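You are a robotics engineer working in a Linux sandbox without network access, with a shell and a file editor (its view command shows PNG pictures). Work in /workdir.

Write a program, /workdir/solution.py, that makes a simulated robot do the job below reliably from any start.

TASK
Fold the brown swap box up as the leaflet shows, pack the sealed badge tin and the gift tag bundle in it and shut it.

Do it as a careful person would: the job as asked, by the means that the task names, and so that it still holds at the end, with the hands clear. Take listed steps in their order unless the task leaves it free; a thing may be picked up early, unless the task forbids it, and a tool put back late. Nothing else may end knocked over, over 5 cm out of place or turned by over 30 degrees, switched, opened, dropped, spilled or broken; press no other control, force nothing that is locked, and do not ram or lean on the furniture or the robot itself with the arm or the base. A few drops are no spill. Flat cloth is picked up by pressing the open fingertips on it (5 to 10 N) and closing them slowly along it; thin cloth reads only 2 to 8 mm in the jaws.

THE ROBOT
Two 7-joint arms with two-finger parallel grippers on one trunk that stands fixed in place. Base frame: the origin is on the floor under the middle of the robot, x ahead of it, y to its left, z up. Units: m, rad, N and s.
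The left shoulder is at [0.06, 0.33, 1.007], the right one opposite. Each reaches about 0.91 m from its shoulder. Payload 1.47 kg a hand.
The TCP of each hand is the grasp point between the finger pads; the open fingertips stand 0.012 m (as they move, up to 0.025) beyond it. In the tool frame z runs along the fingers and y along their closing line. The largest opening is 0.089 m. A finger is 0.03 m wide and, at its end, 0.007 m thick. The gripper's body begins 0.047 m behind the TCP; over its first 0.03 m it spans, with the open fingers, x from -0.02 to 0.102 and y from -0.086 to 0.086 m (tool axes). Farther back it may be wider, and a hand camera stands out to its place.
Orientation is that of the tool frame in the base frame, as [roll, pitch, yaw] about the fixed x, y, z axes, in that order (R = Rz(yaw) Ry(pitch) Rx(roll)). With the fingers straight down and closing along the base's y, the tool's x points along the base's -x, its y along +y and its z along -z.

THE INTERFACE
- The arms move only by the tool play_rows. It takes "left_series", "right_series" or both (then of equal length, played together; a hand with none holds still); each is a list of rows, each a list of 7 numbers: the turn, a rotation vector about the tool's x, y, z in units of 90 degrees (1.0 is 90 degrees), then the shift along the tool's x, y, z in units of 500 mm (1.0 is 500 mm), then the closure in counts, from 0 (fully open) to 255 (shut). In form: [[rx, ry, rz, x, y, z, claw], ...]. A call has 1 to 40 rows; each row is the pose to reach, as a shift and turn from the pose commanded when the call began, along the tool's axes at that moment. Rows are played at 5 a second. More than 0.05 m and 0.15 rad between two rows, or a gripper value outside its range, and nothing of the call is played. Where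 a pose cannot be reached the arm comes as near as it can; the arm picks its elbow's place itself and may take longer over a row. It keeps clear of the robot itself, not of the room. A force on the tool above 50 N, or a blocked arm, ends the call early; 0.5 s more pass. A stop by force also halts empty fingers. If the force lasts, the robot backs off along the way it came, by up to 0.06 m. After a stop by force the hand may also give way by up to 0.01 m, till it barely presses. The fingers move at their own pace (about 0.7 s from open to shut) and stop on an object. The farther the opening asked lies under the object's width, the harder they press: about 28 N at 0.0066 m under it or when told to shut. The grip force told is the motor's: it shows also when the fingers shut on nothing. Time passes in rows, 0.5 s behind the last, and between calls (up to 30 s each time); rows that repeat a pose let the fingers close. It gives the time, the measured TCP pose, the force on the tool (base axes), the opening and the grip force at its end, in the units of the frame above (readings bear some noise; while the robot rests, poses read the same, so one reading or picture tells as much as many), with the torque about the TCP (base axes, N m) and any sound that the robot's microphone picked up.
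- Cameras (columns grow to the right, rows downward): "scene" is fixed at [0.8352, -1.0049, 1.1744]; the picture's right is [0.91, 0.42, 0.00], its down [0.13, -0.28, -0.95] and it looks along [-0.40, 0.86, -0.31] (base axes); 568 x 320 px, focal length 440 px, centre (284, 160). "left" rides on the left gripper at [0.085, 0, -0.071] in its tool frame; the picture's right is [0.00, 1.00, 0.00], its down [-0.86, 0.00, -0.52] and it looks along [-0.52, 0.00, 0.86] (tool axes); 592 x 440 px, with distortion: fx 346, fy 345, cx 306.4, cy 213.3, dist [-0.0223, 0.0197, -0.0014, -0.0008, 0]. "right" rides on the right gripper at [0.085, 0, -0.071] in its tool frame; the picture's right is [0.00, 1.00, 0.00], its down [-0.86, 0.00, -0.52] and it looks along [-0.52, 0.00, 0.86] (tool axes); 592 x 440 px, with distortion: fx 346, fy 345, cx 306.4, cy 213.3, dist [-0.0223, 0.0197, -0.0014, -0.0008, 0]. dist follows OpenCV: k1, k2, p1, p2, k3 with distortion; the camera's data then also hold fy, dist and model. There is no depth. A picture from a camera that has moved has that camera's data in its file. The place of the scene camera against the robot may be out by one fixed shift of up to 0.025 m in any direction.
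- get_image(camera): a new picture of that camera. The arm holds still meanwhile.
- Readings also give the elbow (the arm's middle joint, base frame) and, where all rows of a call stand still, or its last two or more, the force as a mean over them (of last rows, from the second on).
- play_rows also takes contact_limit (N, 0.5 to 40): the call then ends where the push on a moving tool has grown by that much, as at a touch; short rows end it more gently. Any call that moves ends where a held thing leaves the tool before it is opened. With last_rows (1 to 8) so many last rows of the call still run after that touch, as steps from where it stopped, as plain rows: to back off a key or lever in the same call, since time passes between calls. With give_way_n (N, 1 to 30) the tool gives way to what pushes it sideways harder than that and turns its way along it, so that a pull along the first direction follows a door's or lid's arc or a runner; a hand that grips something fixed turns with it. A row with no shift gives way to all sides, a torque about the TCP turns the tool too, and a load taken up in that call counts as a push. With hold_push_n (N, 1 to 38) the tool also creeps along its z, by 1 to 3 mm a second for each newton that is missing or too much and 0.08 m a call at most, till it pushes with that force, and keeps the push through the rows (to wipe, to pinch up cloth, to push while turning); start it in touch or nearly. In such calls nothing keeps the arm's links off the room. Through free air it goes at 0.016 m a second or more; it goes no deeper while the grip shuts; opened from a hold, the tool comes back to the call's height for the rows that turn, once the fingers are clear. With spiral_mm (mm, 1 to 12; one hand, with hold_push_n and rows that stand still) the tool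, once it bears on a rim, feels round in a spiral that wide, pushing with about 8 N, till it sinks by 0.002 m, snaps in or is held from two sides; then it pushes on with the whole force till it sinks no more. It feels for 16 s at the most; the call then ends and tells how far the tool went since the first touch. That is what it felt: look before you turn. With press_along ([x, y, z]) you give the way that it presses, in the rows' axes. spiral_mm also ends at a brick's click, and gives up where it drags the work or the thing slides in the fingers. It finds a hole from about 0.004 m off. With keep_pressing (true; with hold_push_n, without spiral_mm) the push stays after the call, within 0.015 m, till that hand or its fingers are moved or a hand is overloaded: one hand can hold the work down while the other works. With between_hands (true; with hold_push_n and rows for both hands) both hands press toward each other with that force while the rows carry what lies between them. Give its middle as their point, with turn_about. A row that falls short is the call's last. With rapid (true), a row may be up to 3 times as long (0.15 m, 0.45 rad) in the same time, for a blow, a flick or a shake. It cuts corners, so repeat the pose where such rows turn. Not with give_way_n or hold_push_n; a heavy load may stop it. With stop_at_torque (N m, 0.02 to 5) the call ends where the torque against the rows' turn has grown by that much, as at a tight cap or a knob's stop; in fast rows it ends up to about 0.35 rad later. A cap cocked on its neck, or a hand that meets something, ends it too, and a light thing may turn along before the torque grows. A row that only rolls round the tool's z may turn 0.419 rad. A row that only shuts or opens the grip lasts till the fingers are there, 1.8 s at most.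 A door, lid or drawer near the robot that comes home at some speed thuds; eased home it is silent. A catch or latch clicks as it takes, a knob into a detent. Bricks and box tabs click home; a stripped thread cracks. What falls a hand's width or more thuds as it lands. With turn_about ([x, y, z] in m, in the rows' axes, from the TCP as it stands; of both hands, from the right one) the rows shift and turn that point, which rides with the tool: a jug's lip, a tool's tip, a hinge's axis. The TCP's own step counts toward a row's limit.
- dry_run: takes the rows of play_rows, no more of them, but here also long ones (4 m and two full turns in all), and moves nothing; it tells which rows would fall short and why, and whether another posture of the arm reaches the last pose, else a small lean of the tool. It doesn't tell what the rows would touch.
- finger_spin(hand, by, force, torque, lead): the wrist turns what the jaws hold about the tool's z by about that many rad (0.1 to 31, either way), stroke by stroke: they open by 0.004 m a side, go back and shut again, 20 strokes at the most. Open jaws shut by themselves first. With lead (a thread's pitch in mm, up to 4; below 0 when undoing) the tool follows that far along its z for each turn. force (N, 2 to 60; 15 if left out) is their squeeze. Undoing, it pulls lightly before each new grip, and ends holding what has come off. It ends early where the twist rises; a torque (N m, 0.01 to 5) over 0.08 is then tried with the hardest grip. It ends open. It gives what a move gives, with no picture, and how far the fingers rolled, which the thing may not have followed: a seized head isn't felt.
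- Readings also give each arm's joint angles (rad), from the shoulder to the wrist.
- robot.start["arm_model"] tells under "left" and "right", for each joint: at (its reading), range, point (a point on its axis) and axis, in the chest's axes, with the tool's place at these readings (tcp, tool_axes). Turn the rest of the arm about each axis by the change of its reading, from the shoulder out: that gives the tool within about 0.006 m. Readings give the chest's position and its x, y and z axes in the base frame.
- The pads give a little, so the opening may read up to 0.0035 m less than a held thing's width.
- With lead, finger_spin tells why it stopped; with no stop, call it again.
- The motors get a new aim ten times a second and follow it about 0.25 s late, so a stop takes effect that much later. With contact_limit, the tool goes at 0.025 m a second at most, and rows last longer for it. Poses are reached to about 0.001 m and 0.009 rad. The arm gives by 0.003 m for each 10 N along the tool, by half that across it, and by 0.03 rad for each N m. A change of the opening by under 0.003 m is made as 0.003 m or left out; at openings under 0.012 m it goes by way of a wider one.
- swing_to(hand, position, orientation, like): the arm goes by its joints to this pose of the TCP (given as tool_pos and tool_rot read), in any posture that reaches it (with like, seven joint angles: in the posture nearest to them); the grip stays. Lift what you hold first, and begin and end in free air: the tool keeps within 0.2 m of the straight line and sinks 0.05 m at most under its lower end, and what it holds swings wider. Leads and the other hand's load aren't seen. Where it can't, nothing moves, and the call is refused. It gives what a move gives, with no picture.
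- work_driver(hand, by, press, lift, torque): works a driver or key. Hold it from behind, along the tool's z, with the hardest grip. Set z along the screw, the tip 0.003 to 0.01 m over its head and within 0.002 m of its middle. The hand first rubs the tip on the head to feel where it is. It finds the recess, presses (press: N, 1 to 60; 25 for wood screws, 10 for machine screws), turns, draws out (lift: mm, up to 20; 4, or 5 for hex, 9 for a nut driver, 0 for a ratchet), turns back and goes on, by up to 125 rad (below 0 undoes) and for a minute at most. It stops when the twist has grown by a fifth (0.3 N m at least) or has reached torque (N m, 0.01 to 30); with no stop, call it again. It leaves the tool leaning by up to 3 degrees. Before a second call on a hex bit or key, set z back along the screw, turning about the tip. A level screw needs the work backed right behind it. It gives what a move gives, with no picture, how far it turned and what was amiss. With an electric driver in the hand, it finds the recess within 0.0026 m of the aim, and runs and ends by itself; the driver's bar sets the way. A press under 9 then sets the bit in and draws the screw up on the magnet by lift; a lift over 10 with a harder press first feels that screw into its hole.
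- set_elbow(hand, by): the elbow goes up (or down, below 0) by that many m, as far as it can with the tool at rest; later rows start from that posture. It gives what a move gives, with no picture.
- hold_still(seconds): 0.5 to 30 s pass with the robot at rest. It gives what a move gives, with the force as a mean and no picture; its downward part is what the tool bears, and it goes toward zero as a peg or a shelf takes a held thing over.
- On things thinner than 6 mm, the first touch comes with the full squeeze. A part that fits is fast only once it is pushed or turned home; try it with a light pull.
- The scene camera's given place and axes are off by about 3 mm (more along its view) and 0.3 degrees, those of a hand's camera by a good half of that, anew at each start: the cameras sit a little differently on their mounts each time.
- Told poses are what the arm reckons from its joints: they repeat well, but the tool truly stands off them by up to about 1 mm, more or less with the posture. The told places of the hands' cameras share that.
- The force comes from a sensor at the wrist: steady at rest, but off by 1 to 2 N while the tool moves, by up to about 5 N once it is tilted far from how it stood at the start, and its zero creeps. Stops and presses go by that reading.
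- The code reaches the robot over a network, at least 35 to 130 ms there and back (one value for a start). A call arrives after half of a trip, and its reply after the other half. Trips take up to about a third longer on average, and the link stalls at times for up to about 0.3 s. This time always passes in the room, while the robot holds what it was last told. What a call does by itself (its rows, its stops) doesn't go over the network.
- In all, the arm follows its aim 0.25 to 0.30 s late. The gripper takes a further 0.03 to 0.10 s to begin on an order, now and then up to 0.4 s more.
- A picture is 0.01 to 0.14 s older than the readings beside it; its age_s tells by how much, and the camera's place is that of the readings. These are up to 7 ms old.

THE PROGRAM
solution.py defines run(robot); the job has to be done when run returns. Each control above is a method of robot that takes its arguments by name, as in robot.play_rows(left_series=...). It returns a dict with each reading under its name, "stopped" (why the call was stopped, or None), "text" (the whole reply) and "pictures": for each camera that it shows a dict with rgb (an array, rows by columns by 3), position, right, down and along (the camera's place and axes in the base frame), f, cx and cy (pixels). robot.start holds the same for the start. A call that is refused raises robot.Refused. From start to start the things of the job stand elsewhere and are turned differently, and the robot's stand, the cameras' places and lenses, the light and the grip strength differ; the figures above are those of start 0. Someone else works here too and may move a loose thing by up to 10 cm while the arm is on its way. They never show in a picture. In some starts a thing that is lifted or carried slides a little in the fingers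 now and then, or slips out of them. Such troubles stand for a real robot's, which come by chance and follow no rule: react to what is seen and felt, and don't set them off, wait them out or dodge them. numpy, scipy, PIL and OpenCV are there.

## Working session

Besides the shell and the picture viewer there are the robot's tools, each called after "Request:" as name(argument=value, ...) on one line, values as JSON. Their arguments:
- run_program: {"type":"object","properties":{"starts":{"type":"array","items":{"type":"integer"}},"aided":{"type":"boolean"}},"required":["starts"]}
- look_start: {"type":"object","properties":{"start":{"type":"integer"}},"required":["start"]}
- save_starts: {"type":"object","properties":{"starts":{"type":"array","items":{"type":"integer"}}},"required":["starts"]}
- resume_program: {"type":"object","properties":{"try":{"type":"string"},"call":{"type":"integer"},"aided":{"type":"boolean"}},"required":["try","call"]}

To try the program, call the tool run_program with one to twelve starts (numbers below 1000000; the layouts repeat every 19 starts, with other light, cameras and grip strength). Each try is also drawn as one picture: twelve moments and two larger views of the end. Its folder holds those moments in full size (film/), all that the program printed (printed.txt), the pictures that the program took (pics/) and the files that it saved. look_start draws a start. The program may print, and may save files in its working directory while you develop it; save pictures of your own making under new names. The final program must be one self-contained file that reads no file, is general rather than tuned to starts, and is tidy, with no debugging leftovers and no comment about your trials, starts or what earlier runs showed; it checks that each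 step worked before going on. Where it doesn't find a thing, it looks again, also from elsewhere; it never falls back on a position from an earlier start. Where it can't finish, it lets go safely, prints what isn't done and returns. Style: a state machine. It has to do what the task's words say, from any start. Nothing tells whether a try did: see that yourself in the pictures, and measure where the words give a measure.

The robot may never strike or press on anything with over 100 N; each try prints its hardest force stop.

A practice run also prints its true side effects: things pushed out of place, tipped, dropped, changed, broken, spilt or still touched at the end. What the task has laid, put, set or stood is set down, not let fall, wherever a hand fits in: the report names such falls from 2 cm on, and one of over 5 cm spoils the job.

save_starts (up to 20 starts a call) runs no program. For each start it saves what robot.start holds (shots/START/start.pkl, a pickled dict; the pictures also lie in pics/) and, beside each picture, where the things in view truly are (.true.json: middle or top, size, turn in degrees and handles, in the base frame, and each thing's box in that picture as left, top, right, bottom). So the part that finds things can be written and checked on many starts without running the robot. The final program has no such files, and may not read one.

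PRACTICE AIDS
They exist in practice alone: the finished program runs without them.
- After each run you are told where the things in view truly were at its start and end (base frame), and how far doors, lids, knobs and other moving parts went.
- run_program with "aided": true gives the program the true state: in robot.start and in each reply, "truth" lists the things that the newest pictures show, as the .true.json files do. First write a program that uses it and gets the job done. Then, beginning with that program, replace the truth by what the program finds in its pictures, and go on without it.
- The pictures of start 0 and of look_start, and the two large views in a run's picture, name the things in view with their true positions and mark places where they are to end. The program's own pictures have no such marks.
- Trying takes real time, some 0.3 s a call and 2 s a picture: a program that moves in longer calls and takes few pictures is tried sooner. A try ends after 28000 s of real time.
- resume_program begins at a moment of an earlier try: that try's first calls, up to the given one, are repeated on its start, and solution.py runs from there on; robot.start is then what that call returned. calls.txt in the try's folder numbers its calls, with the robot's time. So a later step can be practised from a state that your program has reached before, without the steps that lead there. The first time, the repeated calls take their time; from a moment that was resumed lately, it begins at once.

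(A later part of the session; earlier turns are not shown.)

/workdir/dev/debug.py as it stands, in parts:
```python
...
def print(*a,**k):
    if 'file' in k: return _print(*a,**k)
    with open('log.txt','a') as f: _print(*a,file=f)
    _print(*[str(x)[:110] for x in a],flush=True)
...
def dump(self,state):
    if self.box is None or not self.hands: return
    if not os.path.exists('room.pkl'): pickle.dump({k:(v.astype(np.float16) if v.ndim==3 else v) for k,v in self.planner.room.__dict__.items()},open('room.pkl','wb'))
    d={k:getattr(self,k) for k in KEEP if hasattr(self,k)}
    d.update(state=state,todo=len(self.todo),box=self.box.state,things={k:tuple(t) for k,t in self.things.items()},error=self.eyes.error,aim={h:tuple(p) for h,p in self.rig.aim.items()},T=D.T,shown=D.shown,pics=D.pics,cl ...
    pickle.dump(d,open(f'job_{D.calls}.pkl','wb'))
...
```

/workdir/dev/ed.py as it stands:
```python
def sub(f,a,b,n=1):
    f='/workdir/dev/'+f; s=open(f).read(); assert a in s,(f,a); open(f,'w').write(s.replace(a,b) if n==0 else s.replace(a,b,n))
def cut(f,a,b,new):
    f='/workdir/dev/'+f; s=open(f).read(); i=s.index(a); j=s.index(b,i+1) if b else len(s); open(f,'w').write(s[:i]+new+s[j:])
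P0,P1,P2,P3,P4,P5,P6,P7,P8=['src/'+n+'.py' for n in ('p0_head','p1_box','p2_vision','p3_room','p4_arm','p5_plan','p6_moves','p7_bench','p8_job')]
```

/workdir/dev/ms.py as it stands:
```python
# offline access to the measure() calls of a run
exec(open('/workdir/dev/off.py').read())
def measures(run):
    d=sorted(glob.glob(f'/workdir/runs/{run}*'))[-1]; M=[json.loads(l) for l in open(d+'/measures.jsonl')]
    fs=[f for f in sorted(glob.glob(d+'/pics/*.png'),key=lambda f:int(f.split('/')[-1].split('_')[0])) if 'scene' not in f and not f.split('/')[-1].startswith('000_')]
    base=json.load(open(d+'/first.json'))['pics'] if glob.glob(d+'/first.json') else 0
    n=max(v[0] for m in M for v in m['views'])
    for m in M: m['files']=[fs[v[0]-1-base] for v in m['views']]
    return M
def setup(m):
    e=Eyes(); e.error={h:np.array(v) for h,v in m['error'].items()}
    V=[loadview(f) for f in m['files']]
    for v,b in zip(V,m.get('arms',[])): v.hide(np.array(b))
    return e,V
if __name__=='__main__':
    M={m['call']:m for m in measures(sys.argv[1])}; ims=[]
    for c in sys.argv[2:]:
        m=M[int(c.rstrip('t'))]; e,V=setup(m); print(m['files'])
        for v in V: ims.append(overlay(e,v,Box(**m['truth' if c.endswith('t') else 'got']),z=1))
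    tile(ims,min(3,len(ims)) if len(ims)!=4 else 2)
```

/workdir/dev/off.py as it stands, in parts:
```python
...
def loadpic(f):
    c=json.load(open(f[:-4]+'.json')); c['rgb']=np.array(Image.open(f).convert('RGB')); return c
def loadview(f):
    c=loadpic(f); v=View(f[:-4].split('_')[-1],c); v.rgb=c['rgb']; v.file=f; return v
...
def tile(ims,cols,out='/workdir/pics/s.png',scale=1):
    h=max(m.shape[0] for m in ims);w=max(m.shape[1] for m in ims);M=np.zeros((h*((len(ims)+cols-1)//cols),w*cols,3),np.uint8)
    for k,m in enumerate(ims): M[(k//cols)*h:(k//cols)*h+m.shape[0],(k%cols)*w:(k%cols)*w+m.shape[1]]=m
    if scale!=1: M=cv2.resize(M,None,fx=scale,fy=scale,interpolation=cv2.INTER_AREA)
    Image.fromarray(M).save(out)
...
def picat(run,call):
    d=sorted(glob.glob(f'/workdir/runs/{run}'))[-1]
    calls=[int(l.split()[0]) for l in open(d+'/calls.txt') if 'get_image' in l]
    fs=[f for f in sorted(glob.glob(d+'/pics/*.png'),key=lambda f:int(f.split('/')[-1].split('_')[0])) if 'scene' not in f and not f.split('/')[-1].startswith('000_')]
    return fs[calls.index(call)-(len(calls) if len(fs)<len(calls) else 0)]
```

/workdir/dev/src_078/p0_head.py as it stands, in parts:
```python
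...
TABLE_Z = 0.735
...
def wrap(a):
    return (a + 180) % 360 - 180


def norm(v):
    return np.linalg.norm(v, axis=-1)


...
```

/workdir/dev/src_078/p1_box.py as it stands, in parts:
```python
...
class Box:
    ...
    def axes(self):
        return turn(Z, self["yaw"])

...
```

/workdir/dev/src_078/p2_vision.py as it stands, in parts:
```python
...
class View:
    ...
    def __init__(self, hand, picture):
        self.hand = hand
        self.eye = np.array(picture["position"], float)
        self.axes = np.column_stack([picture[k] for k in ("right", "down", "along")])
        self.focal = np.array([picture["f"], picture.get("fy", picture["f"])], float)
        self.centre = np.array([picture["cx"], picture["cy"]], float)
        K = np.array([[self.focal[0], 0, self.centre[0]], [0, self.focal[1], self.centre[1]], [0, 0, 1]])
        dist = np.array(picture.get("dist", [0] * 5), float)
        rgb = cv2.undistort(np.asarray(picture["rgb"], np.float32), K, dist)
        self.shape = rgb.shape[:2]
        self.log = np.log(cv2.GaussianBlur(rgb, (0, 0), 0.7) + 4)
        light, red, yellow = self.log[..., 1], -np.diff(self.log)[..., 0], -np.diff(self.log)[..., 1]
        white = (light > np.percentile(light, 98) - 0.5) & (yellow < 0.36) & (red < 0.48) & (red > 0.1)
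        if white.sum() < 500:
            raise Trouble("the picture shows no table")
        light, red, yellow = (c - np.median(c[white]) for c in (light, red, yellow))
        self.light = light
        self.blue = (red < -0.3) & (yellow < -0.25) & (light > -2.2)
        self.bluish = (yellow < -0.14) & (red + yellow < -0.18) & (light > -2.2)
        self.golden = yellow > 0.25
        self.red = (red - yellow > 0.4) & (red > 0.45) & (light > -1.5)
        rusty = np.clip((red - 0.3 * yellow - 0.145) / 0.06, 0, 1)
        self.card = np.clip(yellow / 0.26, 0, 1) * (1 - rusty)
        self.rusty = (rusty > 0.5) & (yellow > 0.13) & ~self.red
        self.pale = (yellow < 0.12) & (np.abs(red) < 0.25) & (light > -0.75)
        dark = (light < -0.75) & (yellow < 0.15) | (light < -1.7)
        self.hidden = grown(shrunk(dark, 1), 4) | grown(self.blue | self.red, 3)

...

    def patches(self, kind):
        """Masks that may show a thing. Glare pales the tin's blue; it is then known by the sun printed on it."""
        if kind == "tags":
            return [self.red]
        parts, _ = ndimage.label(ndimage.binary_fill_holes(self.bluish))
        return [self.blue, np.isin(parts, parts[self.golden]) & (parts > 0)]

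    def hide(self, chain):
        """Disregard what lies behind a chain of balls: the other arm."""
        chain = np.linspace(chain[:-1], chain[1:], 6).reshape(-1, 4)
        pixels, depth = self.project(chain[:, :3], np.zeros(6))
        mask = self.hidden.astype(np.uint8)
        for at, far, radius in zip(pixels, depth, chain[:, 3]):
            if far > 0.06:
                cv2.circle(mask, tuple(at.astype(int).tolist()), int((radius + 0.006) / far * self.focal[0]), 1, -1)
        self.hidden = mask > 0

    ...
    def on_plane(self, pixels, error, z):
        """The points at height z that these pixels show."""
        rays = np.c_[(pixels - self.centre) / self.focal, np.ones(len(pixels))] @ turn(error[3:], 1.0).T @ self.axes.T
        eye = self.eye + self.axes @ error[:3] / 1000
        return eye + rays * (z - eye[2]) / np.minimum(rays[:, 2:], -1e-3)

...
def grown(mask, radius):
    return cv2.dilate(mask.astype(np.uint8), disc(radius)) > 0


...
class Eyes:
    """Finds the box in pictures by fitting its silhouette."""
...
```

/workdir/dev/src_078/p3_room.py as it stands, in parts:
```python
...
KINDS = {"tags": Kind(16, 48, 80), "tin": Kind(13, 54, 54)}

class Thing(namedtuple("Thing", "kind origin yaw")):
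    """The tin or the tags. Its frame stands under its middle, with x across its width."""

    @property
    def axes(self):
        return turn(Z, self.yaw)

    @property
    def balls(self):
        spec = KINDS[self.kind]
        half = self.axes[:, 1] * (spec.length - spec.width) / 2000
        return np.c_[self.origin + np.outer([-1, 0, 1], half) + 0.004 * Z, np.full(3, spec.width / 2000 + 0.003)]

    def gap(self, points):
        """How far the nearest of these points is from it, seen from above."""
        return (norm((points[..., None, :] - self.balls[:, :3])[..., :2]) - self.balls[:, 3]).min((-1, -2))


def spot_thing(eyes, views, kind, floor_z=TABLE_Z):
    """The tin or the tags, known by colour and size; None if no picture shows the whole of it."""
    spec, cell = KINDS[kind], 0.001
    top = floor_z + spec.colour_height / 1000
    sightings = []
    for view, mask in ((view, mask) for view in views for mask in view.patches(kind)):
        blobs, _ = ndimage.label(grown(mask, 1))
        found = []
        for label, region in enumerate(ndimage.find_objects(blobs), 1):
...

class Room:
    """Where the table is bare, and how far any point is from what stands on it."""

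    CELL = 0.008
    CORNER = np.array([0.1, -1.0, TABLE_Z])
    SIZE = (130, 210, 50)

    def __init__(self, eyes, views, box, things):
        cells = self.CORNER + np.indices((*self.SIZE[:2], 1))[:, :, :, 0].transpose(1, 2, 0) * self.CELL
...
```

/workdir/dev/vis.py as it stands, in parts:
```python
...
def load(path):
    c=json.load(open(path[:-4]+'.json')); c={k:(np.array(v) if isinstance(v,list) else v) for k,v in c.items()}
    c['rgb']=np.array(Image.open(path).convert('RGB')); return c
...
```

```bash
cd /workdir/dev; cat ed.py; cat off.py | head -80; cat v.py; ls ../runs | tail -12; du -sh ../runs; df -h /workdir | tail -1; nproc
```

```text
def sub(f,a,b,n=1):
    f='/workdir/dev/'+f; s=open(f).read(); assert a in s,(f,a); open(f,'w').write(s.replace(a,b) if n==0 else s.replace(a,b,n))
def cut(f,a,b,new):
    f='/workdir/dev/'+f; s=open(f).read(); i=s.index(a); j=s.index(b,i+1) if b else len(s); open(f,'w').write(s[:i]+new+s[j:])
P0,P1,P2,P3,P4,P5,P6,P7,P8=['src/'+n+'.py' for n in ('p0_head','p1_box','p2_vision','p3_room','p4_arm','p5_plan','p6_moves','p7_bench','p8_job')]
import sys,glob,json,time,pickle
from PIL import Image
SRC='/workdir/dev/src/'
exec(''.join(open(f).read() for f in sorted(glob.glob(SRC+'p*.py'))))
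NAME={'left side':'side-','right side':'side+','left front ear':'front ear-','right front ear':'front ear+','left back ear':'back ear-','right back ear':'back ear+','front wall':'front','wall top':'rim','inner wall':'inner','back wall':'back','lid':'lid','left lid wing':'wing-','right lid wing':'wing+','lid flap':'flap'}
def loadpic(f):
    c=json.load(open(f[:-4]+'.json')); c['rgb']=np.array(Image.open(f).convert('RGB')); return c
def loadview(f):
    c=loadpic(f); v=View(f[:-4].split('_')[-1],c); v.rgb=c['rgb']; v.file=f; return v
def runpics(run,start=False):
    d=sorted(glob.glob(f'/workdir/runs/{run}'))[-1]
    return [f for f in sorted(glob.glob(d+'/pics/*.png')) if 'scene' not in f and (start or '000_' not in f)]
def truebox(T):
    b=T['brown swap box']; c=np.array(b['centre']); a=np.radians(b['yaw'])
    loc={'left side':(-76.5,0),'right side':(76.5,0),'front wall':(0,-76.5),'back wall':(0,76.5)}
    A=[(0,0)];B=[c[:2]]
    for n,l in loc.items():
        if 'brown swap box '+n in T: A.append(l);B.append(T['brown swap box '+n]['pivot'][:2])
    A=np.array(A)/1000;B=np.array(B); ma=A.mean(0);mb=B.mean(0)
    if len(A)>=4:
        a0=A-ma;b0=B-mb; a2=np.arctan2((a0[:,0]*b0[:,1]-a0[:,1]*b0[:,0]).sum(),(a0*b0).sum()); a+=0.5*((a2-a+np.pi)%(2*np.pi)-np.pi)
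    o=mb-turn(Z,np.degrees(a))[:2,:2]@ma
    return Box(o[0],o[1],np.degrees(a),**{v:T['brown swap box '+k]['now'] for k,v in NAME.items() if 'brown swap box '+k in T})
def overlay(eyes,v,box,reach=3,z=2):
    im=np.clip(np.exp(v.log)-4,0,255).astype(np.uint8); im[v.hidden]=im[v.hidden]//2+np.array([0,0,70],np.uint8)
    im=cv2.resize(im,None,fx=z,fy=z,interpolation=cv2.INTER_CUBIC)
    i,n,o=eyes.edges(v,box,reach); p=eyes.pixels(v,box.cloud())[i]
    for a,b in zip(p,o): cv2.circle(im,tuple(np.round((a+0.5)*z-0.5).astype(int).tolist()),1,(0,255,0) if abs(b)<1.5 else (255,0,0),-1)
    return im
def tile(ims,cols,out='/workdir/pics/s.png',scale=1):
    h=max(m.shape[0] for m in ims);w=max(m.shape[1] for m in ims);M=np.zeros((h*((len(ims)+cols-1)//cols),w*cols,3),np.uint8)
    for k,m in enumerate(ims): M[(k//cols)*h:(k//cols)*h+m.shape[0],(k%cols)*w:(k%cols)*w+m.shape[1]]=m
    if scale!=1: M=cv2.resize(M,None,fx=scale,fy=scale,interpolation=cv2.INTER_AREA)
    Image.fromarray(M).save(out)
def mapimg(room,box=None,z=3):
    im=np.zeros(room.table.shape+(3,),np.uint8); im[room.table]=90
    h=room.height; c=cv2.applyColorMap(np.clip(h/0.4*255,0,255).astype(np.uint8),cv2.COLORMAP_JET)[...,::-1]; im[h>0]=c[h>0]
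    im=cv2.resize(im,None,fx=z,fy=z,interpolation=cv2.INTER_NEAREST)
    px=lambda P: np.round((((np.atleast_2d(P)-room.CORNER)/room.CELL+0.5)*z)[:,1::-1]).astype(np.int32)
    for b,col in (box or []):
        for c in b.folded(CORNERS): cv2.polylines(im,[px(b.to_base(c))],True,col,1)
    return im,px
def picat(run,call):
    d=sorted(glob.glob(f'/workdir/runs/{run}'))[-1]
    calls=[int(l.split()[0]) for l in open(d+'/calls.txt') if 'get_image' in l]
    fs=[f for f in sorted(glob.glob(d+'/pics/*.png'),key=lambda f:int(f.split('/')[-1].split('_')[0])) if 'scene' not in f and not f.split('/')[-1].startswith('000_')]
    return fs[calls.index(call)-(len(calls) if len(fs)<len(calls) else 0)]
exec(open('off.py').read())
# v.py RUN call1 call2 ... : tile the pictures of get_image calls
ims=[]
for a in sys.argv[1:]:
    if not a.isdigit(): run=a; continue
    ims.append(loadpic(picat(run,int(a)))['rgb'])
tile(ims,3 if len(ims)>4 else 2,scale=0.6 if len(ims)>4 else 0.75)
075_start2
076_start2
077_start10
078_start1
078_start11
078_start12
078_start14
078_start15
078_start18
078_start3
078_start5
078_start7
2.8G	../runs
/dev/vda        252G  4.3G   77G   6% /
2
```

```bash
cd /workdir/runs/078_start1; grep -n -E "Trying|!!|did not|==|\* " log.txt | cut -c1-200 | head -70
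```

```text
4:[23]    !! stopped in row 24 (left hand): the held thing left the tool; the commanded pose is now the measured one
5:Trying to fold the left side up: stopped in row 24 (left hand): the held thing left the tool; the commanded pose is now the measured one
6:[23] == recover 
9:Trying to fold the left side up: the tags is gone from its place
10:[37] == recover 
14:[66] == fold the left side up  t=144 tags unknown
22:[107] == fold the right side up  t=223 tin err(2,-5) tilt 0
29:[149] == fold the front ears in  t=308 tin err(3,-5) tilt 0
35:[181] == fold the back ears in  t=376 tin err(2,-5) tilt 0
43:[212] == raise the front wall  t=441 tin err(2,-6) tilt 0
56:[278] == roll the inner wall in  t=568 tin err(2,-5) tilt 0
68:[307]    !! stopped in row 4 (right hand): the held thing left the tool; the commanded pose is now the measured one
70:[309]    !! stopped in row 3 (left hand): the force on the tool passed its limit at 50 N (the readings are from after the stop); the commanded pose is n
71:Trying to roll the inner wall in: stopped in row 3 (left hand): the force on the tool passed its limit at 50 N (the readings are from after the stop); the commanded pose is now the measured one
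72:[309] == recover IW=108
74:[322] == roll the inner wall in  t=656 tin err(2,-5) tilt 0
78:[337]    !! stopped in row 4 (right hand): the held thing left the tool; the commanded pose is now the measured one
83:[344]    * heard: click, click
86:[357] == press the tabs home  t=723 tin err(2,-5) tilt 0
90:[379]    !! stopped in row 13 (left hand): the held thing left the tool; the commanded pose is now the measured one
91:Trying to raise the back wall: stopped in row 13 (left hand): the held thing left the tool; the commanded pose is now the measured one
92:[379] == recover 
97:[406] == raise the back wall  t=825
98:[412]    !! stopped in row 1 (right hand): the held thing left the tool; the commanded pose is now the measured one
109:[448] == fold the left wing  t=899
126:[506] == fold the right wing  t=1020 tin err(3,-4) tilt 0
138:[546] == fold the flap  t=1103 tin err(3,-5) tilt 0
147:[574] == pack the tags  t=1160 tin err(3,-5) tilt 0
152:[596] == pack the tags  t=1201 tin err(3,-4) tilt 0
156:[618] == pack the tin  t=1237 tin err(3,-5) tilt 0
160:[639] == shut the lid  t=1270 tags err(1,-5) tilt 0
173:[679] == finish off(-2,-4,-0)
```

```bash
cd /workdir/runs/078_start1; sed -n 1,14p log.txt | cut -c1-200; sed -n 56,100p log.txt | cut -c1-160; awk '$1>=14 && $1<=37' trace.txt | cut -c1-170;  awk '$1>=298 && $1<=312' trace.txt | cut -c1-200; awk '$1>=370 && $1<=385' trace.txt | cut -c1-200
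```

```text
[14] survey m=0.93 (0.547,0.046,325) [0.5 1.3]
[14]   transfer tags left tilt 45 cost 13.5 [0.573 0.303] 238 -> [ 0.61 -0.3 ] 240
[22]     cost 14 0l:carry{reach: 2, wrist: 5, room: 3}
[23]    !! stopped in row 24 (left hand): the held thing left the tool; the commanded pose is now the measured one
Trying to fold the left side up: stopped in row 24 (left hand): the held thing left the tool; the commanded pose is now the measured one
[23] == recover 
[32]   see l8+r9 m=0.99 err(0.9,-0.1,0.1)
[32]   transfer tags left tilt 45 cost 13.5 [0.572 0.304] 237 -> [ 0.61 -0.3 ] 240
Trying to fold the left side up: the tags is gone from its place
[37] == recover 
[44]   see l11+r12 m=0.99 err(0.8,0.1,0.1)
[44]   drag (0.546,0.045,325) -> (0.555,-0.035,-14)
[66]   see l13+r14 m=0.91 err(0.5,-0.1,0.3)
[66] == fold the left side up  t=144 tags unknown
[278] == roll the inner wall in  t=568 tin err(2,-5) tilt 0
[283]     l down [0, 1, 4] S-=91 S+=89 FE-=87 FE+=84 BE-=85 BE+=91 FW=36 off(1,-2,0)
[284]     press 10 dz -1.3 Fz 8 S+=92 FE+=88 off(1,-2,0)
[286]   see r43 m=0.99 err(0.3,1.1,0.2) FE- 70/88 FE+ 79/88
[291]     r raise [-2, -4, 1] FE-=90 BE-=88 FW=90 WT=4 IW=31
[292]     r bend [-1, -4, 14] BE-=94 BE+=99 WT=47 IW=47 off(0,-5,-1)
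[293]     r leave [-1, 0, 0] FW=51 WT=21 IW=32 off(0,-5,-1)
[297]   see r44 m=0.99 err(0.6,1.2,0.2) FE- 70/90 FE+ 79/90 BE+ 90/99 FW 51/51
[302]     r roll [-1, -1, 4] FW=91 WT=51 IW=70
[303]     r pinch [-1, -2, 6] WT=48 IW=117
[305]     l over [-1, 1, 0] S-=87 S+=87 BE-=77 BE+=80
[306]     l down [-5, 3, 10] 
[307]    !! stopped in row 4 (right hand): the held thing left the tool; the commanded pose is now the measured one
[308]     press 28 dz 2.2 Fz 29 WT=75 IW=96
[309]    !! stopped in row 3 (left hand): the force on the tool passed its limit at 50 N (the readings are from after the stop); the commanded pose is n
Trying to roll the inner wall in: stopped in row 3 (left hand): the force on the tool passed its limit at 50 N (the readings are from after the stop); the comma
[309] == recover IW=108
[322]   see l45+r46 m=0.94 err(0.9,-2.2,-0.4)
[322] == roll the inner wall in  t=656 tin err(2,-5) tilt 0
[328]     l down [-1, 1, 4] S-=92 S+=90 BE-=86 BE+=92 FW=49 WT=38 IW=66
[331]   see r48 m=1.00 err(0.4,0.6,-0.2) FE- 78/88 FE+ 78/88
[336]     r roll [-1, -1, 1] FW=90 WT=46 IW=79
[337]    !! stopped in row 4 (right hand): the held thing left the tool; the commanded pose is now the measured one
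[338]     r pinch [0, 0, 4] BE-=90 WT=62 IW=108
[340]     l over [-1, 1, 0] S-=88 S+=88 BE-=77 BE+=80
[342]     press 28 dz 2.4 Fz 28 WT=74 IW=98
[343]     r tight [3, -1, 0] IW=107
[344]    * heard: click, click
[344]     r loose [-1, -2, 0] WT=84 IW=95
[357]   see l49+r50 m=0.87 err(1.5,-0.1,0.2)
[357] == press the tabs home  t=723 tin err(2,-5) tilt 0
[363]     press 26 dz -1.0 Fz 26 FE+=91
[371]   see r52+l53 m=0.86 err(1.6,-0.2,0.2)
[371]   transfer tags left tilt 0 cost 2.6 [0.385 0.12 ] 0 -> [0.36 0.1 ] 0
[379]    !! stopped in row 13 (left hand): the held thing left the tool; the commanded pose is now the measured one
Trying to raise the back wall: stopped in row 13 (left hand): the held thing left the tool; the commanded pose is now the measured one
[379] == recover 
[388]   see l55+r56 m=0.85 err(1.4,-0.1,0.2)
[388]   slide (0.569,-0.033,-27) -> (0.570,0.055,14)
[396]     pinch 3.2 
[406]   see l58+r59 m=0.87 err(1.5,-0.6,0.1)
[406] == raise the back wall  t=825
[412]    !! stopped in row 1 (right hand): the held thing left the tool; the commanded pose is now the measured one
[413]     r grip [0, 0, 0] off(3,0,-0)
[414]     pinch 9.6 off(3,-0,-0)
15 swin  R[120,-655,305] w89 F[0,0,0]  
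16 swin  L[-135,222,131] w89 F[-1,0,0]  
17 play  L[-134,223,130] w85 F[0,0,0]  
18 play  L[-126,228,98] w85 F[0,0,0]  
20 play  L[-127,228,44] w85 F[-1,1,0]  
21 play contact=6 L[-127,228,22] w85 F[-1,1,0]  
22 play  L[-121,228,16] w48 F[-1,1,0]  
23 play  L[231,105,43] w41 F[-1,1,0]  stopped in row 24 (left hand): the held 
24 play  L[230,105,83] w41 F[0,0,0]  
25 play  L[229,104,86] w63 F[0,0,0]  
26 play  L[197,103,128] w63 F[0,0,0]  
27 swin  L[-156,20,219] w63 F[-1,0,0]  
28 play  L[-161,20,225] w89 F[0,0,0]  
30 swin  L[-522,263,305] w89 F[0,0,0]  
31 swin  R[-76,-96,230] w89 F[-1,0,1]  
33 swin  R[120,-654,306] w89 F[0,0,0]  
34 swin  L[-135,222,132] w89 F[-1,0,0]  
35 play  L[-134,222,130] w85 F[-1,0,0]  
36 play  L[-128,227,97] w85 F[-1,0,0]  
298 swin  l[4,66,29] w67 F[-1,1,10] R[40,-155,135] w89 F[-2,0,1]  
299 play  l[4,66,29] w67 F[-1,1,10] R[40,-147,127] w42 F[-1,0,1]  
300 play  l[4,66,29] w67 F[-1,1,10] R[49,-139,80] w42 F[-1,-1,1]  
301 play  l[4,66,29] w67 F[-1,1,10] R[49,-139,41] w42 F[-1,0,1]  
302 play  l[4,65,28] w67 F[-1,1,10] R[49,-62,33] w31 F[-1,-1,4] FW=91 WT=51 IW=70 
303 play  l[4,66,28] w67 F[-1,1,10] R[50,-70,22] w15 F[-1,-2,6] WT=48 IW=117 
304 play  L[1,65,60] w64 F[-1,0,0] r[50,-71,21] w15 F[0,-1,5] S-=87 S+=87 BE-=77 BE+=80 
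305 play  L[-51,-78,59] w0 F[-1,1,0] r[50,-70,20] w15 F[0,-1,4]  
306 play  L[-51,-78,54] w0 F[-5,3,10] r[50,-70,20] w15 F[1,-1,4]  
307 play hold_pu=28 keep_pr=True L[-51,-77,53] w0 F[-2,2,4] r[49,-72,18] w14 F[-1,-1,1] FW=89 WT=68 IW=101 @(569, -17, -25) stopped in row 4 (right hand): the held 
308 play hold_pu=28 keep_pr=True L[-50,-77,50] w0 F[-13,5,29] r[49,-71,18] w14 F[2,-1,-1] WT=75 IW=96 @(569, -19, -25) 
309 play  l[-50,-78,51] w1 F[-2,1,4] R[49,-74,18] w9 F[-1,0,0] WT=72 IW=108 stopped in row 3 (left hand): the force 
310 play  L[-66,-53,95] w0 F[-1,1,0] r[48,-74,18] w9 F[0,0,0]  
311 play  R[48,-70,19] w32 F[0,1,2] WT=56 IW=94 @(568, -22, -25) 
312 play  R[46,-60,73] w32 F[0,0,-1] FW=85 WT=48 IW=84 BW=2 @(567, -32, -25) 
370 swin  L[-151,43,250] w89 F[0,0,0]  
372 swin  L[-241,54,128] w89 F[0,0,0]  
373 play  L[-241,54,127] w85 F[0,0,0]  
374 play  L[-231,53,89] w85 F[-1,0,0]  
376 play  L[-229,52,36] w85 F[-1,0,0]  
377 play contact=6 L[-229,53,14] w85 F[-1,0,0]  
378 play  L[-229,53,5] w48 F[-1,0,0]  
379 play  L[-242,27,32] w41 F[-1,0,0]  stopped in row 13 (left hand): the held 
380 play  L[-242,27,72] w41 F[-1,0,0]  
381 play  L[-242,27,76] w63 F[0,0,0]  
382 play  L[-243,27,131] w63 F[0,0,0]  
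383 swin  L[-146,43,245] w63 F[0,0,0]  
384 play  L[-152,42,251] w89 F[0,0,0]  
```

```bash
cd /workdir/runs/078_start14; ls | head -50 | tr '\n' ' '; ls pics | head -8; ls pics | wc -l; grep -n -E "transfer|Trying" log.txt | cut -c1-150; cat /workdir/dev/t21.py | head -30; ls /workdir/shots | tr '\n' ' '
```

```text
calls.txt film film.png job_110.pkl job_120.pkl job_14.pkl job_151.pkl job_161.pkl job_182.pkl job_192.pkl job_214.pkl job_224.pkl job_247.pkl job_257.pkl job_274.pkl job_28.pkl job_284.pkl job_318.pkl job_328.pkl job_336.pkl job_343.pkl job_35.pkl job_354.pkl job_361.pkl job_396.pkl job_403.pkl job_417.pkl job_424.pkl job_429.pkl job_436.pkl job_441.pkl job_448.pkl job_46.pkl job_463.pkl job_470.pkl job_503.pkl job_510.pkl job_544.pkl job_551.pkl job_56.pkl job_572.pkl job_579.pkl job_593.pkl job_600.pkl job_606.pkl job_613.pkl job_619.pkl job_626.pkl job_632.pkl job_639.pkl 000_left.json
000_left.png
000_right.json
000_right.png
000_scene.json
000_scene.png
002_left.json
002_left.png
206
2:[14]   transfer tags right tilt 0 cost 10.7 [0.51  0.161] 333 -> [ 0.685 -0.45 ] 0
36:Trying to raise the front wall: the finger slid off the card's edge
79:[403]   transfer tags right tilt 0 cost 5.3 [ 0.684 -0.451] 180 -> [ 0.685 -0.45 ] 0
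82:[424]   transfer tags right tilt 0 cost 5.2 [ 0.677 -0.449] 152 -> [0.385 0.   ] 0
85:[436]   transfer tags right tilt 0 cost 5.2 [ 0.677 -0.448] 152 -> [0.385 0.   ] 0
88:[448]   transfer tags right tilt 0 cost 5.3 [ 0.686 -0.453] 180 -> [ 0.685 -0.45 ] 0
125:[579]   transfer tags right tilt 0 cost 0.0 [ 0.685 -0.449] 179 -> [ 0.579 -0.093] 169
129:[600]   transfer tin right tilt 30 cost 6.3 [ 0.813 -0.084] 258 -> [0.41 0.  ] 0
130:Trying to pack the tin: the tin is gone from its place
134:[613]   transfer tin right tilt 30 cost 6.3 [ 0.813 -0.084] 261 -> [0.41 0.  ] 0
135:Trying to pack the tin: the tin is gone from its place
139:[626]   transfer tin right tilt 30 cost 6.3 [ 0.814 -0.084] 268 -> [0.41 0.  ] 0
140:Trying to pack the tin: the tin is gone from its place
144:[639]   transfer tin right tilt 30 cost 6.3 [ 0.814 -0.086] 258 -> [0.41 0.  ] 0
145:Trying to pack the tin: the tin is gone from its place
149:[652]   transfer tin right tilt 30 cost 6.3 [ 0.814 -0.084] 260 -> [0.41 0.  ] 0
150:Trying to pack the tin: the tin is gone from its place
exec(open('ms.py').read().split("if __name__")[0])
for d in sorted(glob.glob('/workdir/runs/072_*')):
    run=d.split('/')[-1]; M=[m for m in measures(run) if 'flap' not in m['creases'] and m['prior']['lid']>80]
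    for m in M[:2]:
        e,V=setup(m); b=Bench.__new__(Bench); b.eyes=e; b.box=Box(**m['prior']); b.fixed=set(m['fixed']); ms=[]
        f=e.fit
        def fit(*a,**k):
            x=f(*a,**k); ms.append(x); return x
        e.fit=fit; t0=time.time()
        try: b.measure(V,steps()[-1].creases,m['guesses']+AJAR)
        except Trouble: print('lost')
        t=Box(**m['truth']); print(run,m['call'],[round(float(x[1]),2) for x in ms],*[f'{n} {b.box[n]:.0f}/{t[n]:.0f}' for n in ('back','lid','flap')],np.round(t.to_box(b.box.origin)[:2],1),round(time.time()-t0,1))
0 1 10 11 12 13 14 15 16 17 18 2 3 4 5 6 7 8 9 
```

```bash
cd /workdir/dev; cat > t23.py <<'E'
exec(open('off.py').read())
f=picat('078_start14',605); v=loadview(f); e=Eyes()
light=v.light; red=-np.diff(v.log)[...,0]; yellow=-np.diff(v.log)[...,1]
ms=v.patches('tin')
ims=[v.rgb]+[np.dstack([m*255]*3).astype(np.uint8) for m in (ms[0],ms[1],v.bluish,v.golden,v.hidden)]
tile(ims,3,scale=0.7)
for m in ms:
    blobs,n=ndimage.label(grown(m,1))
    for l in range(1,n+1):
        r,c=np.nonzero(m&(blobs==l))
        if len(r)>=20:
            p=v.on_plane(np.c_[c,r],np.zeros(6),TABLE_Z+0.013)[:,:2]*1000
            print(len(r),np.round(np.r_[cv2.minAreaRect(p.astype(np.float32))[:2]]))
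    print()
print(v.eye)
E
python3 t23.py
```

```text
2587 [801. -82.  51.  29.]

10463 [799. -89.  83.  57.]

[ 0.8446 -0.0906  0.944 ]
```

View /workdir/pics/s.png

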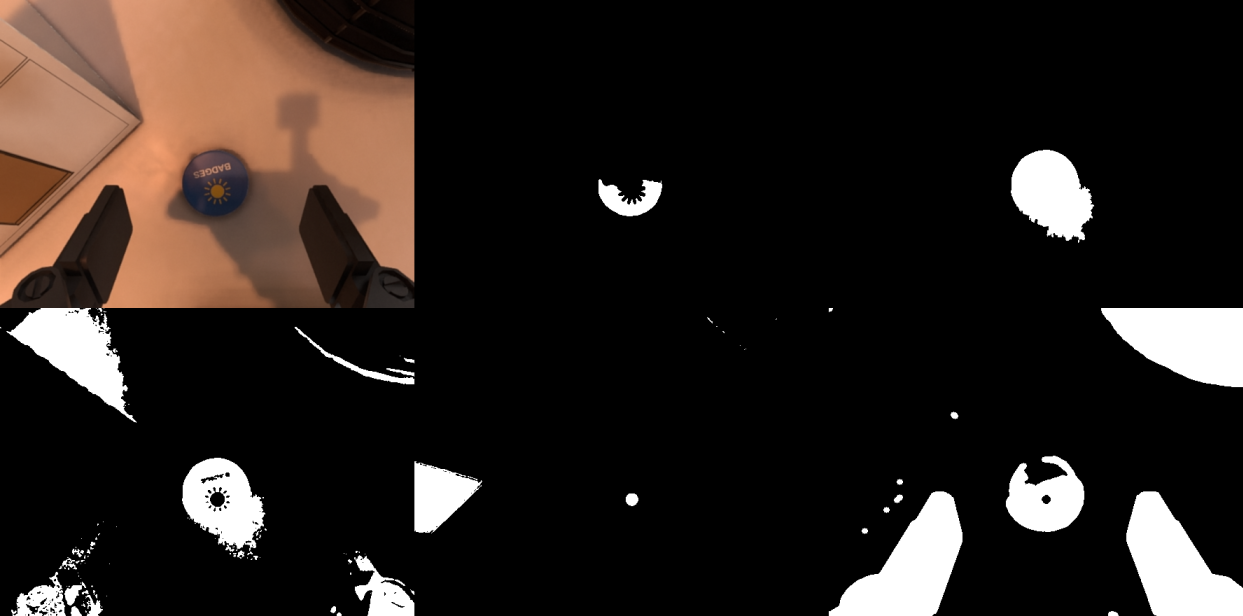

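```bash
cd /workdir/runs/078_start11; grep -n -E "transfer|Trying|cost|!!" log.txt | cut -c1-190 | head -50; grep -n -E "transfer|Trying|cost|!!" ../078_start7/log.txt | cut -c1-190 | head -16
```

```text
2:[14]   transfer tags left tilt 0 cost 5.4 [0.58  0.239] 164 -> [0.36 0.1 ] 0
9:[75]    !! stopped in row 3 (left hand): the held thing left the tool; the commanded pose is now the measured one
10:Trying to fold the left side up: the finger slid off the card's edge
15:[108]    !! stopped in row 4 (left hand): the held thing left the tool; the commanded pose is now the measured one
16:Trying to fold the left side up: the finger slid off the card's edge
26:[165]   transfer tin right tilt 15 cost 5.3 [ 0.754 -0.042] 274 -> [ 0.66 -0.35] 0
68:[363]    !! stopped in row 4 (right hand): the held thing left the tool; the commanded pose is now the measured one
127:[577]   transfer tags left tilt 0 cost 0.0 [0.364 0.103] 359 -> [ 0.595 -0.06 ] 21
128:[585]    !! stopped in row 5 (left hand): the held thing left the tool; the commanded pose is now the measured one
129:Trying to pack the tags: stopped in row 5 (left hand): the held thing left the tool; the commanded pose is now the measured one
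133:[595]   transfer tags left tilt 0 cost 0.0 [0.361 0.104] 358 -> [ 0.594 -0.06 ] 21
134:Trying to pack the tags: the fingers missed the tags
138:[612]   transfer tags left tilt 58 cost 17.6 [0.447 0.068] 351 -> [ 0.41 -0.1 ] 120
139:[620]     cost 719 0l:carry{reach: 4, roll: 675, room: 12}
141:Trying to pack the tags: left hand out of reach, approached as far as the arm can: row 26 (row 26: joint 7 at its end (1 is at the shoulder); short by 0.008 m and 0.087 rad)
148:Trying to pack the tags: the left hand finds no place to look from
154:[641]   transfer tags left tilt -12 cost 0.8 [ 0.379 -0.017] 247 -> [ 0.595 -0.06 ] 20
159:[663]   transfer tin right tilt 0 cost 0.0 [ 0.662 -0.345] 127 -> [ 0.65  -0.037] 291
24:[151]   transfer tags left tilt 0 cost 5.2 [0.621 0.289] 156 -> [0.385 0.1  ] 0
116:[494]   transfer tags left tilt 12 cost 6.7 [0.399 0.094] 139 -> [ 0.562 -0.029] 21
120:[505]   transfer tags left tilt 12 cost 5.8 [0.399 0.095] 146 -> [ 0.562 -0.029] 21
124:[517]   transfer tags left tilt 12 cost 5.5 [0.399 0.096] 148 -> [ 0.562 -0.029] 21
128:[529]   transfer tags left tilt 12 cost 5.6 [0.399 0.097] 150 -> [ 0.562 -0.029] 21
132:[541]   transfer tags left tilt 12 cost 5.4 [0.399 0.096] 148 -> [ 0.562 -0.029] 21
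136:[553]   transfer tags left tilt 12 cost 6.1 [0.4   0.095] 139 -> [ 0.562 -0.029] 21
140:[565]   transfer tags left tilt 12 cost 5.4 [0.399 0.097] 151 -> [ 0.562 -0.029] 21
144:[577]   transfer tags left tilt 12 cost 6.7 [0.399 0.094] 139 -> [ 0.562 -0.029] 21
148:[589]   transfer tags left tilt 12 cost 6.4 [0.399 0.094] 140 -> [ 0.562 -0.03 ] 21
152:[601]   transfer tags left tilt 12 cost 4.5 [0.4   0.096] 148 -> [ 0.563 -0.029] 21
156:[613]   transfer tags left tilt 12 cost 6.5 [0.399 0.094] 140 -> [ 0.562 -0.029] 21
160:[625]   transfer tags left tilt 12 cost 4.8 [0.4   0.096] 146 -> [ 0.562 -0.029] 21
164:[637]   transfer tags left tilt 12 cost 4.4 [0.399 0.096] 147 -> [ 0.562 -0.029] 21
168:[649]   transfer tags left tilt 12 cost 4.6 [0.4   0.095] 146 -> [ 0.562 -0.029] 21
172:[661]   transfer tags left tilt 12 cost 3.9 [0.399 0.096] 150 -> [ 0.562 -0.029] 21
```

```bash
cd /workdir/runs; for d in 072_* 078_*; do echo -n "$d: "; grep -E "  transfer" $d/log.txt | head -14 | awk '{printf "%s/%s/%s/%s ", $3,substr($4,1,1),$6,$8}'; echo; done; python3 - <<'E'
import json,glob
for s in range(19):
    f=glob.glob(f'/workdir/shots/{s}/pics/*scene.true.json') or glob.glob(f'/workdir/shots/{s}/*scene.true.json')
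    T=json.load(open(f[0])); T=T if isinstance(T,list) else T.get('things',T)
    print(s,*[f"{t['name'].split()[-1]}({t['centre'][0]:.2f},{t['centre'][1]:.2f})" for t in T if 'centre' in t and not t['name'].startswith('brown swap box ')])
E
```

```text
072_start10: tags/l/0/5.8 tags/r/-12/6.3 tags/l/-12/9.3 tags/l/0/1.4 tags/l/0/1.0 tags/l/0/1.1 tags/l/0/1.1 tags/l/0/1.0 tags/l/0/0.9 tags/l/0/0.8 
072_start13: tags/l/0/8.3 tags/l/0/0.7 tin/l/0/0.0 
072_start16: tags/r/0/9.1 tags/r/0/9.7 tags/r/0/0.0 tin/r/-12/0.8 
072_start17: tags/r/0/5.7 tags/r/0/0.0 tin/l/58/17.2 tin/l/0/0.0 
072_start2: tags/r/0/7.1 tags/r/0/7.2 tags/r/0/0.0 tin/r/45/10.9 tin/r/0/0.0 
072_start4: tags/r/0/7.7 tin/r/0/10.9 tags/r/0/0.6 tags/r/0/0.6 tags/r/0/0.0 tin/r/0/0.0 
072_start6: tags/l/0/0.0 tin/r/30/6.4 tin/r/0/0.0 
072_start9: tin/r/0/4.8 tags/l/0/2.4 tags/r/-15/6.2 tin/r/15/10.5 tags/r/-12/0.8 tin/r/-12/1.8 tin/r/-12/1.9 
078_start1: tags/l/45/13.5 tags/l/45/13.5 tags/l/30/6.3 tags/l/0/2.6 tags/l/30/6.3 tags/l/0/0.0 tin/r/12/1.0 
078_start11: tags/l/0/5.4 tin/r/15/5.3 tags/l/0/0.0 tags/l/0/0.0 tags/l/58/17.6 tags/l/-12/0.8 tin/r/0/0.0 
078_start12: tags/r/30/8.0 tags/r/0/0.0 tin/l/-12/0.8 
078_start14: tags/r/0/10.7 tags/r/0/5.3 tags/r/0/5.2 tags/r/0/5.2 tags/r/0/5.3 tags/r/0/0.0 tin/r/30/6.3 tin/r/30/6.3 tin/r/30/6.3 tin/r/30/6.3 tin/r/30/6.3 
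078_start15: tags/l/0/1.9 tags/r/0/4.7 tags/r/0/0.0 tin/r/-12/0.8 
078_start18: tags/r/0/5.8 tags/r/0/0.0 tin/r/-12/0.8 
078_start3: tags/l/-15/7.6 tags/r/0/0.0 tags/r/0/0.0 tin/r/12/0.8 
078_start5: tags/l/30/12.2 tags/r/0/0.0 tin/r/45/5.8 tin/r/0/0.0 
078_start7: tags/l/0/5.2 tags/l/12/6.7 tags/l/12/5.8 tags/l/12/5.5 tags/l/12/5.6 tags/l/12/5.4 tags/l/12/6.1 tags/l/12/5.4 tags/l/12/6.7 tags/l/12/6.4 tags/l/12/4.5 tags/l/12/6.5 tags/l/12/4.8 tags/l/12/4.4 
0 box(0.55,-0.07) tin(0.77,-0.24) bundle(0.59,0.21) case(0.35,-0.10)
1 box(0.55,0.04) tin(0.76,-0.05) bundle(0.57,0.30) case(0.32,0.01)
2 box(0.60,0.01) tin(0.88,-0.07) bundle(0.48,0.16) case(0.39,0.01)
3 box(0.56,0.09) tin(0.73,-0.00) bundle(0.50,0.28) case(0.35,0.04)
4 box(0.50,-0.25) tin(0.47,-0.53) bundle(0.52,-0.06) pen(0.54,-0.62) case(0.28,-0.12) pen(0.54,-0.67)
5 box(0.61,0.16) tin(0.84,-0.06) bundle(0.64,0.34) case(0.39,0.08)
6 box(0.55,-0.17) tin(0.82,-0.13) bundle(0.56,0.13) case(0.35,-0.10) leaflet(0.81,0.23)
7 box(0.60,-0.12) tin(0.83,-0.06) bundle(0.62,0.29) case(0.32,0.01)
8 box(0.53,0.10) tin(0.79,-0.11) bundle(0.62,0.25) case(0.32,0.01)
9 box(0.41,-0.35) tin(0.68,-0.51) bundle(0.47,-0.16) pen(0.54,-0.67) pen(0.60,-0.63) cup(0.56,-0.65)
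10 box(0.55,0.01) tin(0.82,0.03) bundle(0.45,0.21) case(0.32,0.01)
11 box(0.55,-0.00) tin(0.75,-0.04) bundle(0.58,0.24) case(0.32,0.01)
12 box(0.51,0.02) tin(0.75,0.08) bundle(0.49,0.32) case(0.32,0.08)
13 box(0.64,0.01) tin(0.69,0.26) bundle(0.51,0.20) case(0.39,0.01)
14 box(0.63,0.00) tin(0.81,-0.08) bundle(0.51,0.16) case(0.35,-0.10)
15 box(0.53,-0.06) tin(0.76,-0.13) bundle(0.40,0.14) case(0.32,0.01)
16 box(0.44,-0.28) tin(0.69,-0.62) bundle(0.62,-0.18) pen(0.54,-0.72) case(0.28,-0.22)
17 box(0.58,0.00) tin(0.86,0.02) bundle(0.42,0.15) case(0.32,0.08) pen(0.86,-0.09) pen(0.89,-0.13)
18 box(0.54,0.01) tin(0.72,-0.08) bundle(0.43,0.19) case(0.32,0.01)
```

```bash
cd /workdir/dev
cat > mkds.py <<'E'
exec(open('off.py').read())
import os
DS=[]
for d in sorted(glob.glob('/workdir/runs/07[28]_*')):
    jobs=sorted((int(f.split('_')[-1][:-4]),f) for f in glob.glob(d+'/job_*.pkl'))
    jobs=[j for j in jobs if j[0]<760]
    J=[(c,pickle.load(open(f,'rb'))) for c,f in jobs]
    calls=[int(l.split()[0]) for l in open(d+'/calls.txt') if 'get_image' in l]
    fs=[f for f in sorted(glob.glob(d+'/pics/*.png'),key=lambda f:int(f.split('/')[-1].split('_')[0])) if 'scene' not in f and not f.split('/')[-1].startswith('000_')]
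    if len(fs)!=len(calls): print('skip',d,len(fs),len(calls)); continue
    for c,f in zip(calls,fs):
        a=[j for k,j in J if k<c]; b=[j for k,j in J if k>=c]
        if not b: continue
        a=a[-1] if a else b[0]; b=b[0]; t={}
        for k,n in (('tags','gift tag bundle'),('tin','sealed badge tin')):
            if n in a['T'] and n in b['T']:
                t[k]=(a['T'][n]['centre'],a['T'][n]['yaw'],b['T'][n]['centre'],b['T'][n]['yaw'])
        DS.append(dict(run=d.split('/')[-1],call=c,file=f,truth=t,error=b['error']))
pickle.dump(DS,open('ds.pkl','wb')); print(len(DS))
E
python3 mkds.py
python3 - <<'E'
exec(open('/workdir/dev/ed.py').read())
sub(P2,"""        self.bluish = (yellow < -0.14) & (red + yellow < -0.18) & (light > -2.2)
""","""        self.blueness = np.where((yellow < -0.14) & (light > -2.2), -red - yellow, 0)
""")
cut(P2,"    def patches(self, kind):","    def hide(self",'''    def patches(self, kind):
        """Masks that may show a thing. Glare pales the tin's blue; it is then known by the sun printed on it."""
        if kind == "tags":
            return [self.red]
        masks = [self.blue]
        for level in (0.18, 0.26, 0.36, 0.5):
            parts, _ = ndimage.label(ndimage.binary_fill_holes(self.blueness > level))
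            masks.append(np.isin(parts, parts[self.golden]) & (parts > 0))
        return masks

''')
sub(P3,'''class Thing(namedtuple("Thing", "kind origin yaw")):
    """The tin or the tags. Its frame stands under its middle, with x across its width."""''','''class Thing(namedtuple("Thing", "kind origin yaw misfit", defaults=[0])):
    """The tin or the tags. Its frame stands under its middle, with x across its width.

    misfit tells by how many mm what was seen of it differs from its size.
    """''')
cut(P3,"def spot_thing(","class Room",'''def sightings(eyes, view, kind, floor_z):
    """The patches in a picture that have a thing's colour and about its size."""
    spec = KINDS[kind]
    top = floor_z + spec.colour_height / 1000
    for mask in view.patches(kind):
        blobs, _ = ndimage.label(grown(mask, 1))
        found = []
        for label, region in enumerate(ndimage.find_objects(blobs), 1):
            rows, columns = np.nonzero(mask[region] & (blobs[region] == label))
            if len(rows) >= 20:
                pixels = np.c_[columns + region[1].start, rows + region[0].start]
                found.append(view.on_plane(pixels, eyes.error[view.hand], top)[:, :2] * 1000)
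        # The band round the tags cuts their colour in two, so pairs of patches are tried as well.
        for patches in [*itertools.combinations(found, 1), *itertools.combinations(found, 2)]:
            if norm(patches[0][0] - patches[-1][0]) > 2 * spec.length:
                continue
            points = np.vstack(patches).astype(np.float32)
            middle, sides, angle = cv2.minAreaRect(points)
            origin = np.array([middle[0] / 1000, middle[1] / 1000, floor_z])
            distance = norm(origin - view.eye) * 1000
            misfit = abs(min(sides) - spec.width) + abs(max(sides) - spec.length)
            covered = len(points) * (distance / view.focal[0]) ** 2 / (spec.width * spec.length)
            if misfit < 20 and covered > 0.25 and distance < 1100:
                yield Thing(kind, origin, angle + (90 if sides[0] > sides[1] else 0), misfit)


def spot_thing(eyes, views, kind, floor_z=TABLE_Z):
    """The tin or the tags, where most pictures show it; None if none does."""
    seen = []
    for view in views:
        thing = min(sightings(eyes, view, kind, floor_z), key=lambda t: t.misfit, default=None)
        if thing:
            seen.append((thing, thing.misfit + 40 * norm(thing.origin - view.eye)))

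    def doubt(entry):
        return entry[1] - 10 * sum(norm(entry[0].origin - thing.origin) < 0.02 for thing, _ in seen)

    return min(seen, key=doubt)[0] if seen else None


''')
E
cat > t24.py <<'E'
exec(open('off.py').read())
DS=pickle.load(open('ds.pkl','rb')); R=[]
for d in DS:
    try: v=loadview(d['file'])
    except Trouble: print('no table',d['run'],d['call']); continue
    e=Eyes(); e.error=d['error']
    for k,(a,ya,b,yb) in d['truth'].items():
        a=np.array(a);b=np.array(b); still=norm(a-b)<0.002
        px=e.pixels(v,a[None]+0.008*Z)[0]; dist=norm(a-v.eye); m=35/1000/dist*346
        inview=m<px[0]<592-m and m<px[1]<440-m and (a-v.eye)@v.axes[:,2]>0
        s=spot_thing(e,[v],k,max(a[2]-0.0085,TABLE_Z) if a[2]<0.76 else TABLE_Z)
        err=s and min(norm((s.origin-c)[:2]) for c in (a,b))*1000
        ye=s and min(abs(wrap(2*(s.yaw-y))/2) for y in (ya,yb))
        R.append(dict(run=d['run'],call=d['call'],file=d['file'],kind=k,still=still,inview=inview,dist=dist,px=px,err=err,ye=ye,mis=s and s.misfit))
pickle.dump(R,open('r24.pkl','wb'))
E
time python3 t24.py
```

```text
1605
real	1m42.186s
user	1m39.268s
sys	0m2.985s
```

```bash
cd /workdir/dev; cat > t25.py <<'E'
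import pickle,numpy as np
R=pickle.load(open('r24.pkl','rb'))
for k in ('tags','tin'):
    r=[x for x in R if x['kind']==k and x['still']]
    for lo,hi in ((0,0.3),(0.3,0.5),(0.5,0.8),(0.8,2)):
        q=[x for x in r if x['inview'] and lo<x['dist']<=hi]
        print(k,lo,hi,'in view',len(q),'seen',sum(x['err'] is not None for x in q))
    s=[x for x in r if x['err'] is not None]
    for lo,hi in ((0,3),(3,6),(6,9),(9,12),(12,15),(15,20)):
        e=np.array([(x['err'],x['ye']) for x in s if lo<=x['mis']<hi])
        if len(e): print('  misfit',lo,hi,len(e),'err',np.round(np.percentile(e[:,0],[50,90,100])),'yaw',np.round(np.percentile(e[:,1],[50,90,100])) if k=='tags' else '')
    print('  false',[(x['run'][1:],x['call'],round(x['err']),round(x['mis'])) for x in s if x['err']>20][:30])
    print('  close miss',[(x['run'][1:],x['call']) for x in r if x['inview'] and x['dist']<0.27 and x['err'] is None][:40])
E
python3 t25.py
```

```text
tags 0 0.3 in view 47 seen 38
tags 0.3 0.5 in view 492 seen 397
tags 0.5 0.8 in view 318 seen 248
tags 0.8 2 in view 9 seen 9
  misfit 0 3 281 err [2. 3. 8.] yaw [ 0.  1. 28.]
  misfit 3 6 345 err [ 2.  3. 14.] yaw [ 0.  1. 43.]
  misfit 6 9 49 err [ 2. 12. 14.] yaw [ 1. 36. 41.]
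  misfit 9 12 49 err [11. 13. 22.] yaw [26. 34. 41.]
  misfit 12 15 16 err [ 8. 10. 14.] yaw [ 1. 16. 34.]
  misfit 15 20 24 err [ 9. 12. 15.] yaw [ 1. 20. 90.]
  false [('72_start9', 429, 22, 12)]
  close miss [('72_start13', 688), ('72_start16', 720), ('72_start6', 550), ('78_start1', 627), ('78_start11', 672), ('78_start14', 458), ('78_start18', 544), ('78_start3', 557), ('78_start5', 584)]
tin 0 0.3 in view 10 seen 10
tin 0.3 0.5 in view 159 seen 118
tin 0.5 0.8 in view 431 seen 387
tin 0.8 2 in view 18 seen 18
  misfit 0 3 126 err [3. 4. 9.] yaw 
  misfit 3 6 225 err [ 2.  5. 11.] yaw 
  misfit 6 9 168 err [ 2.  5. 11.] yaw 
  misfit 9 12 68 err [ 3.  8. 14.] yaw 
  misfit 12 15 27 err [ 4.  7. 11.] yaw 
  misfit 15 20 32 err [ 6.  9. 12.] yaw 
  false []
  close miss []
```

```bash
cd /workdir/dev; cat > t26.py <<'E'
exec(open('off.py').read())
R=pickle.load(open('r24.pkl','rb')); ims=[]
bad=[x for x in R if x['kind']=='tags' and x['still'] and x['err'] is not None and x['ye']>10 and x['run']!='078_start7']
bad.sort(key=lambda x:x['mis'])
print(len(bad))
good=[x for x in R if x['kind']=='tags' and x['still'] and x['err'] is not None and x['ye']<2 and x['dist']<0.3][::12]
for x in bad[:18:2]+good[:3]:
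    im=loadpic(x['file'])['rgb']; c=np.clip(x['px'].astype(int),70,[521,369]); ims.append(cv2.resize(im[c[1]-70:c[1]+70,c[0]-70:c[0]+70],None,fx=1.5,fy=1.5)); print(x['run'],x['call'],round(x['mis']),round(x['err']),round(x['ye']))
tile(ims,6)
E
python3 t26.py
```

```text
22
078_start14 421 3 8 28
078_start14 433 6 8 28
072_start4 553 8 12 34
072_start4 561 9 12 34
072_start4 406 11 2 10
072_start9 429 12 22 23
072_start4 573 12 13 34
072_start4 534 13 14 34
078_start5 512 15 11 12
072_start10 312 2 2 0
072_start6 348 2 1 0
078_start7 510 1 1 0
```

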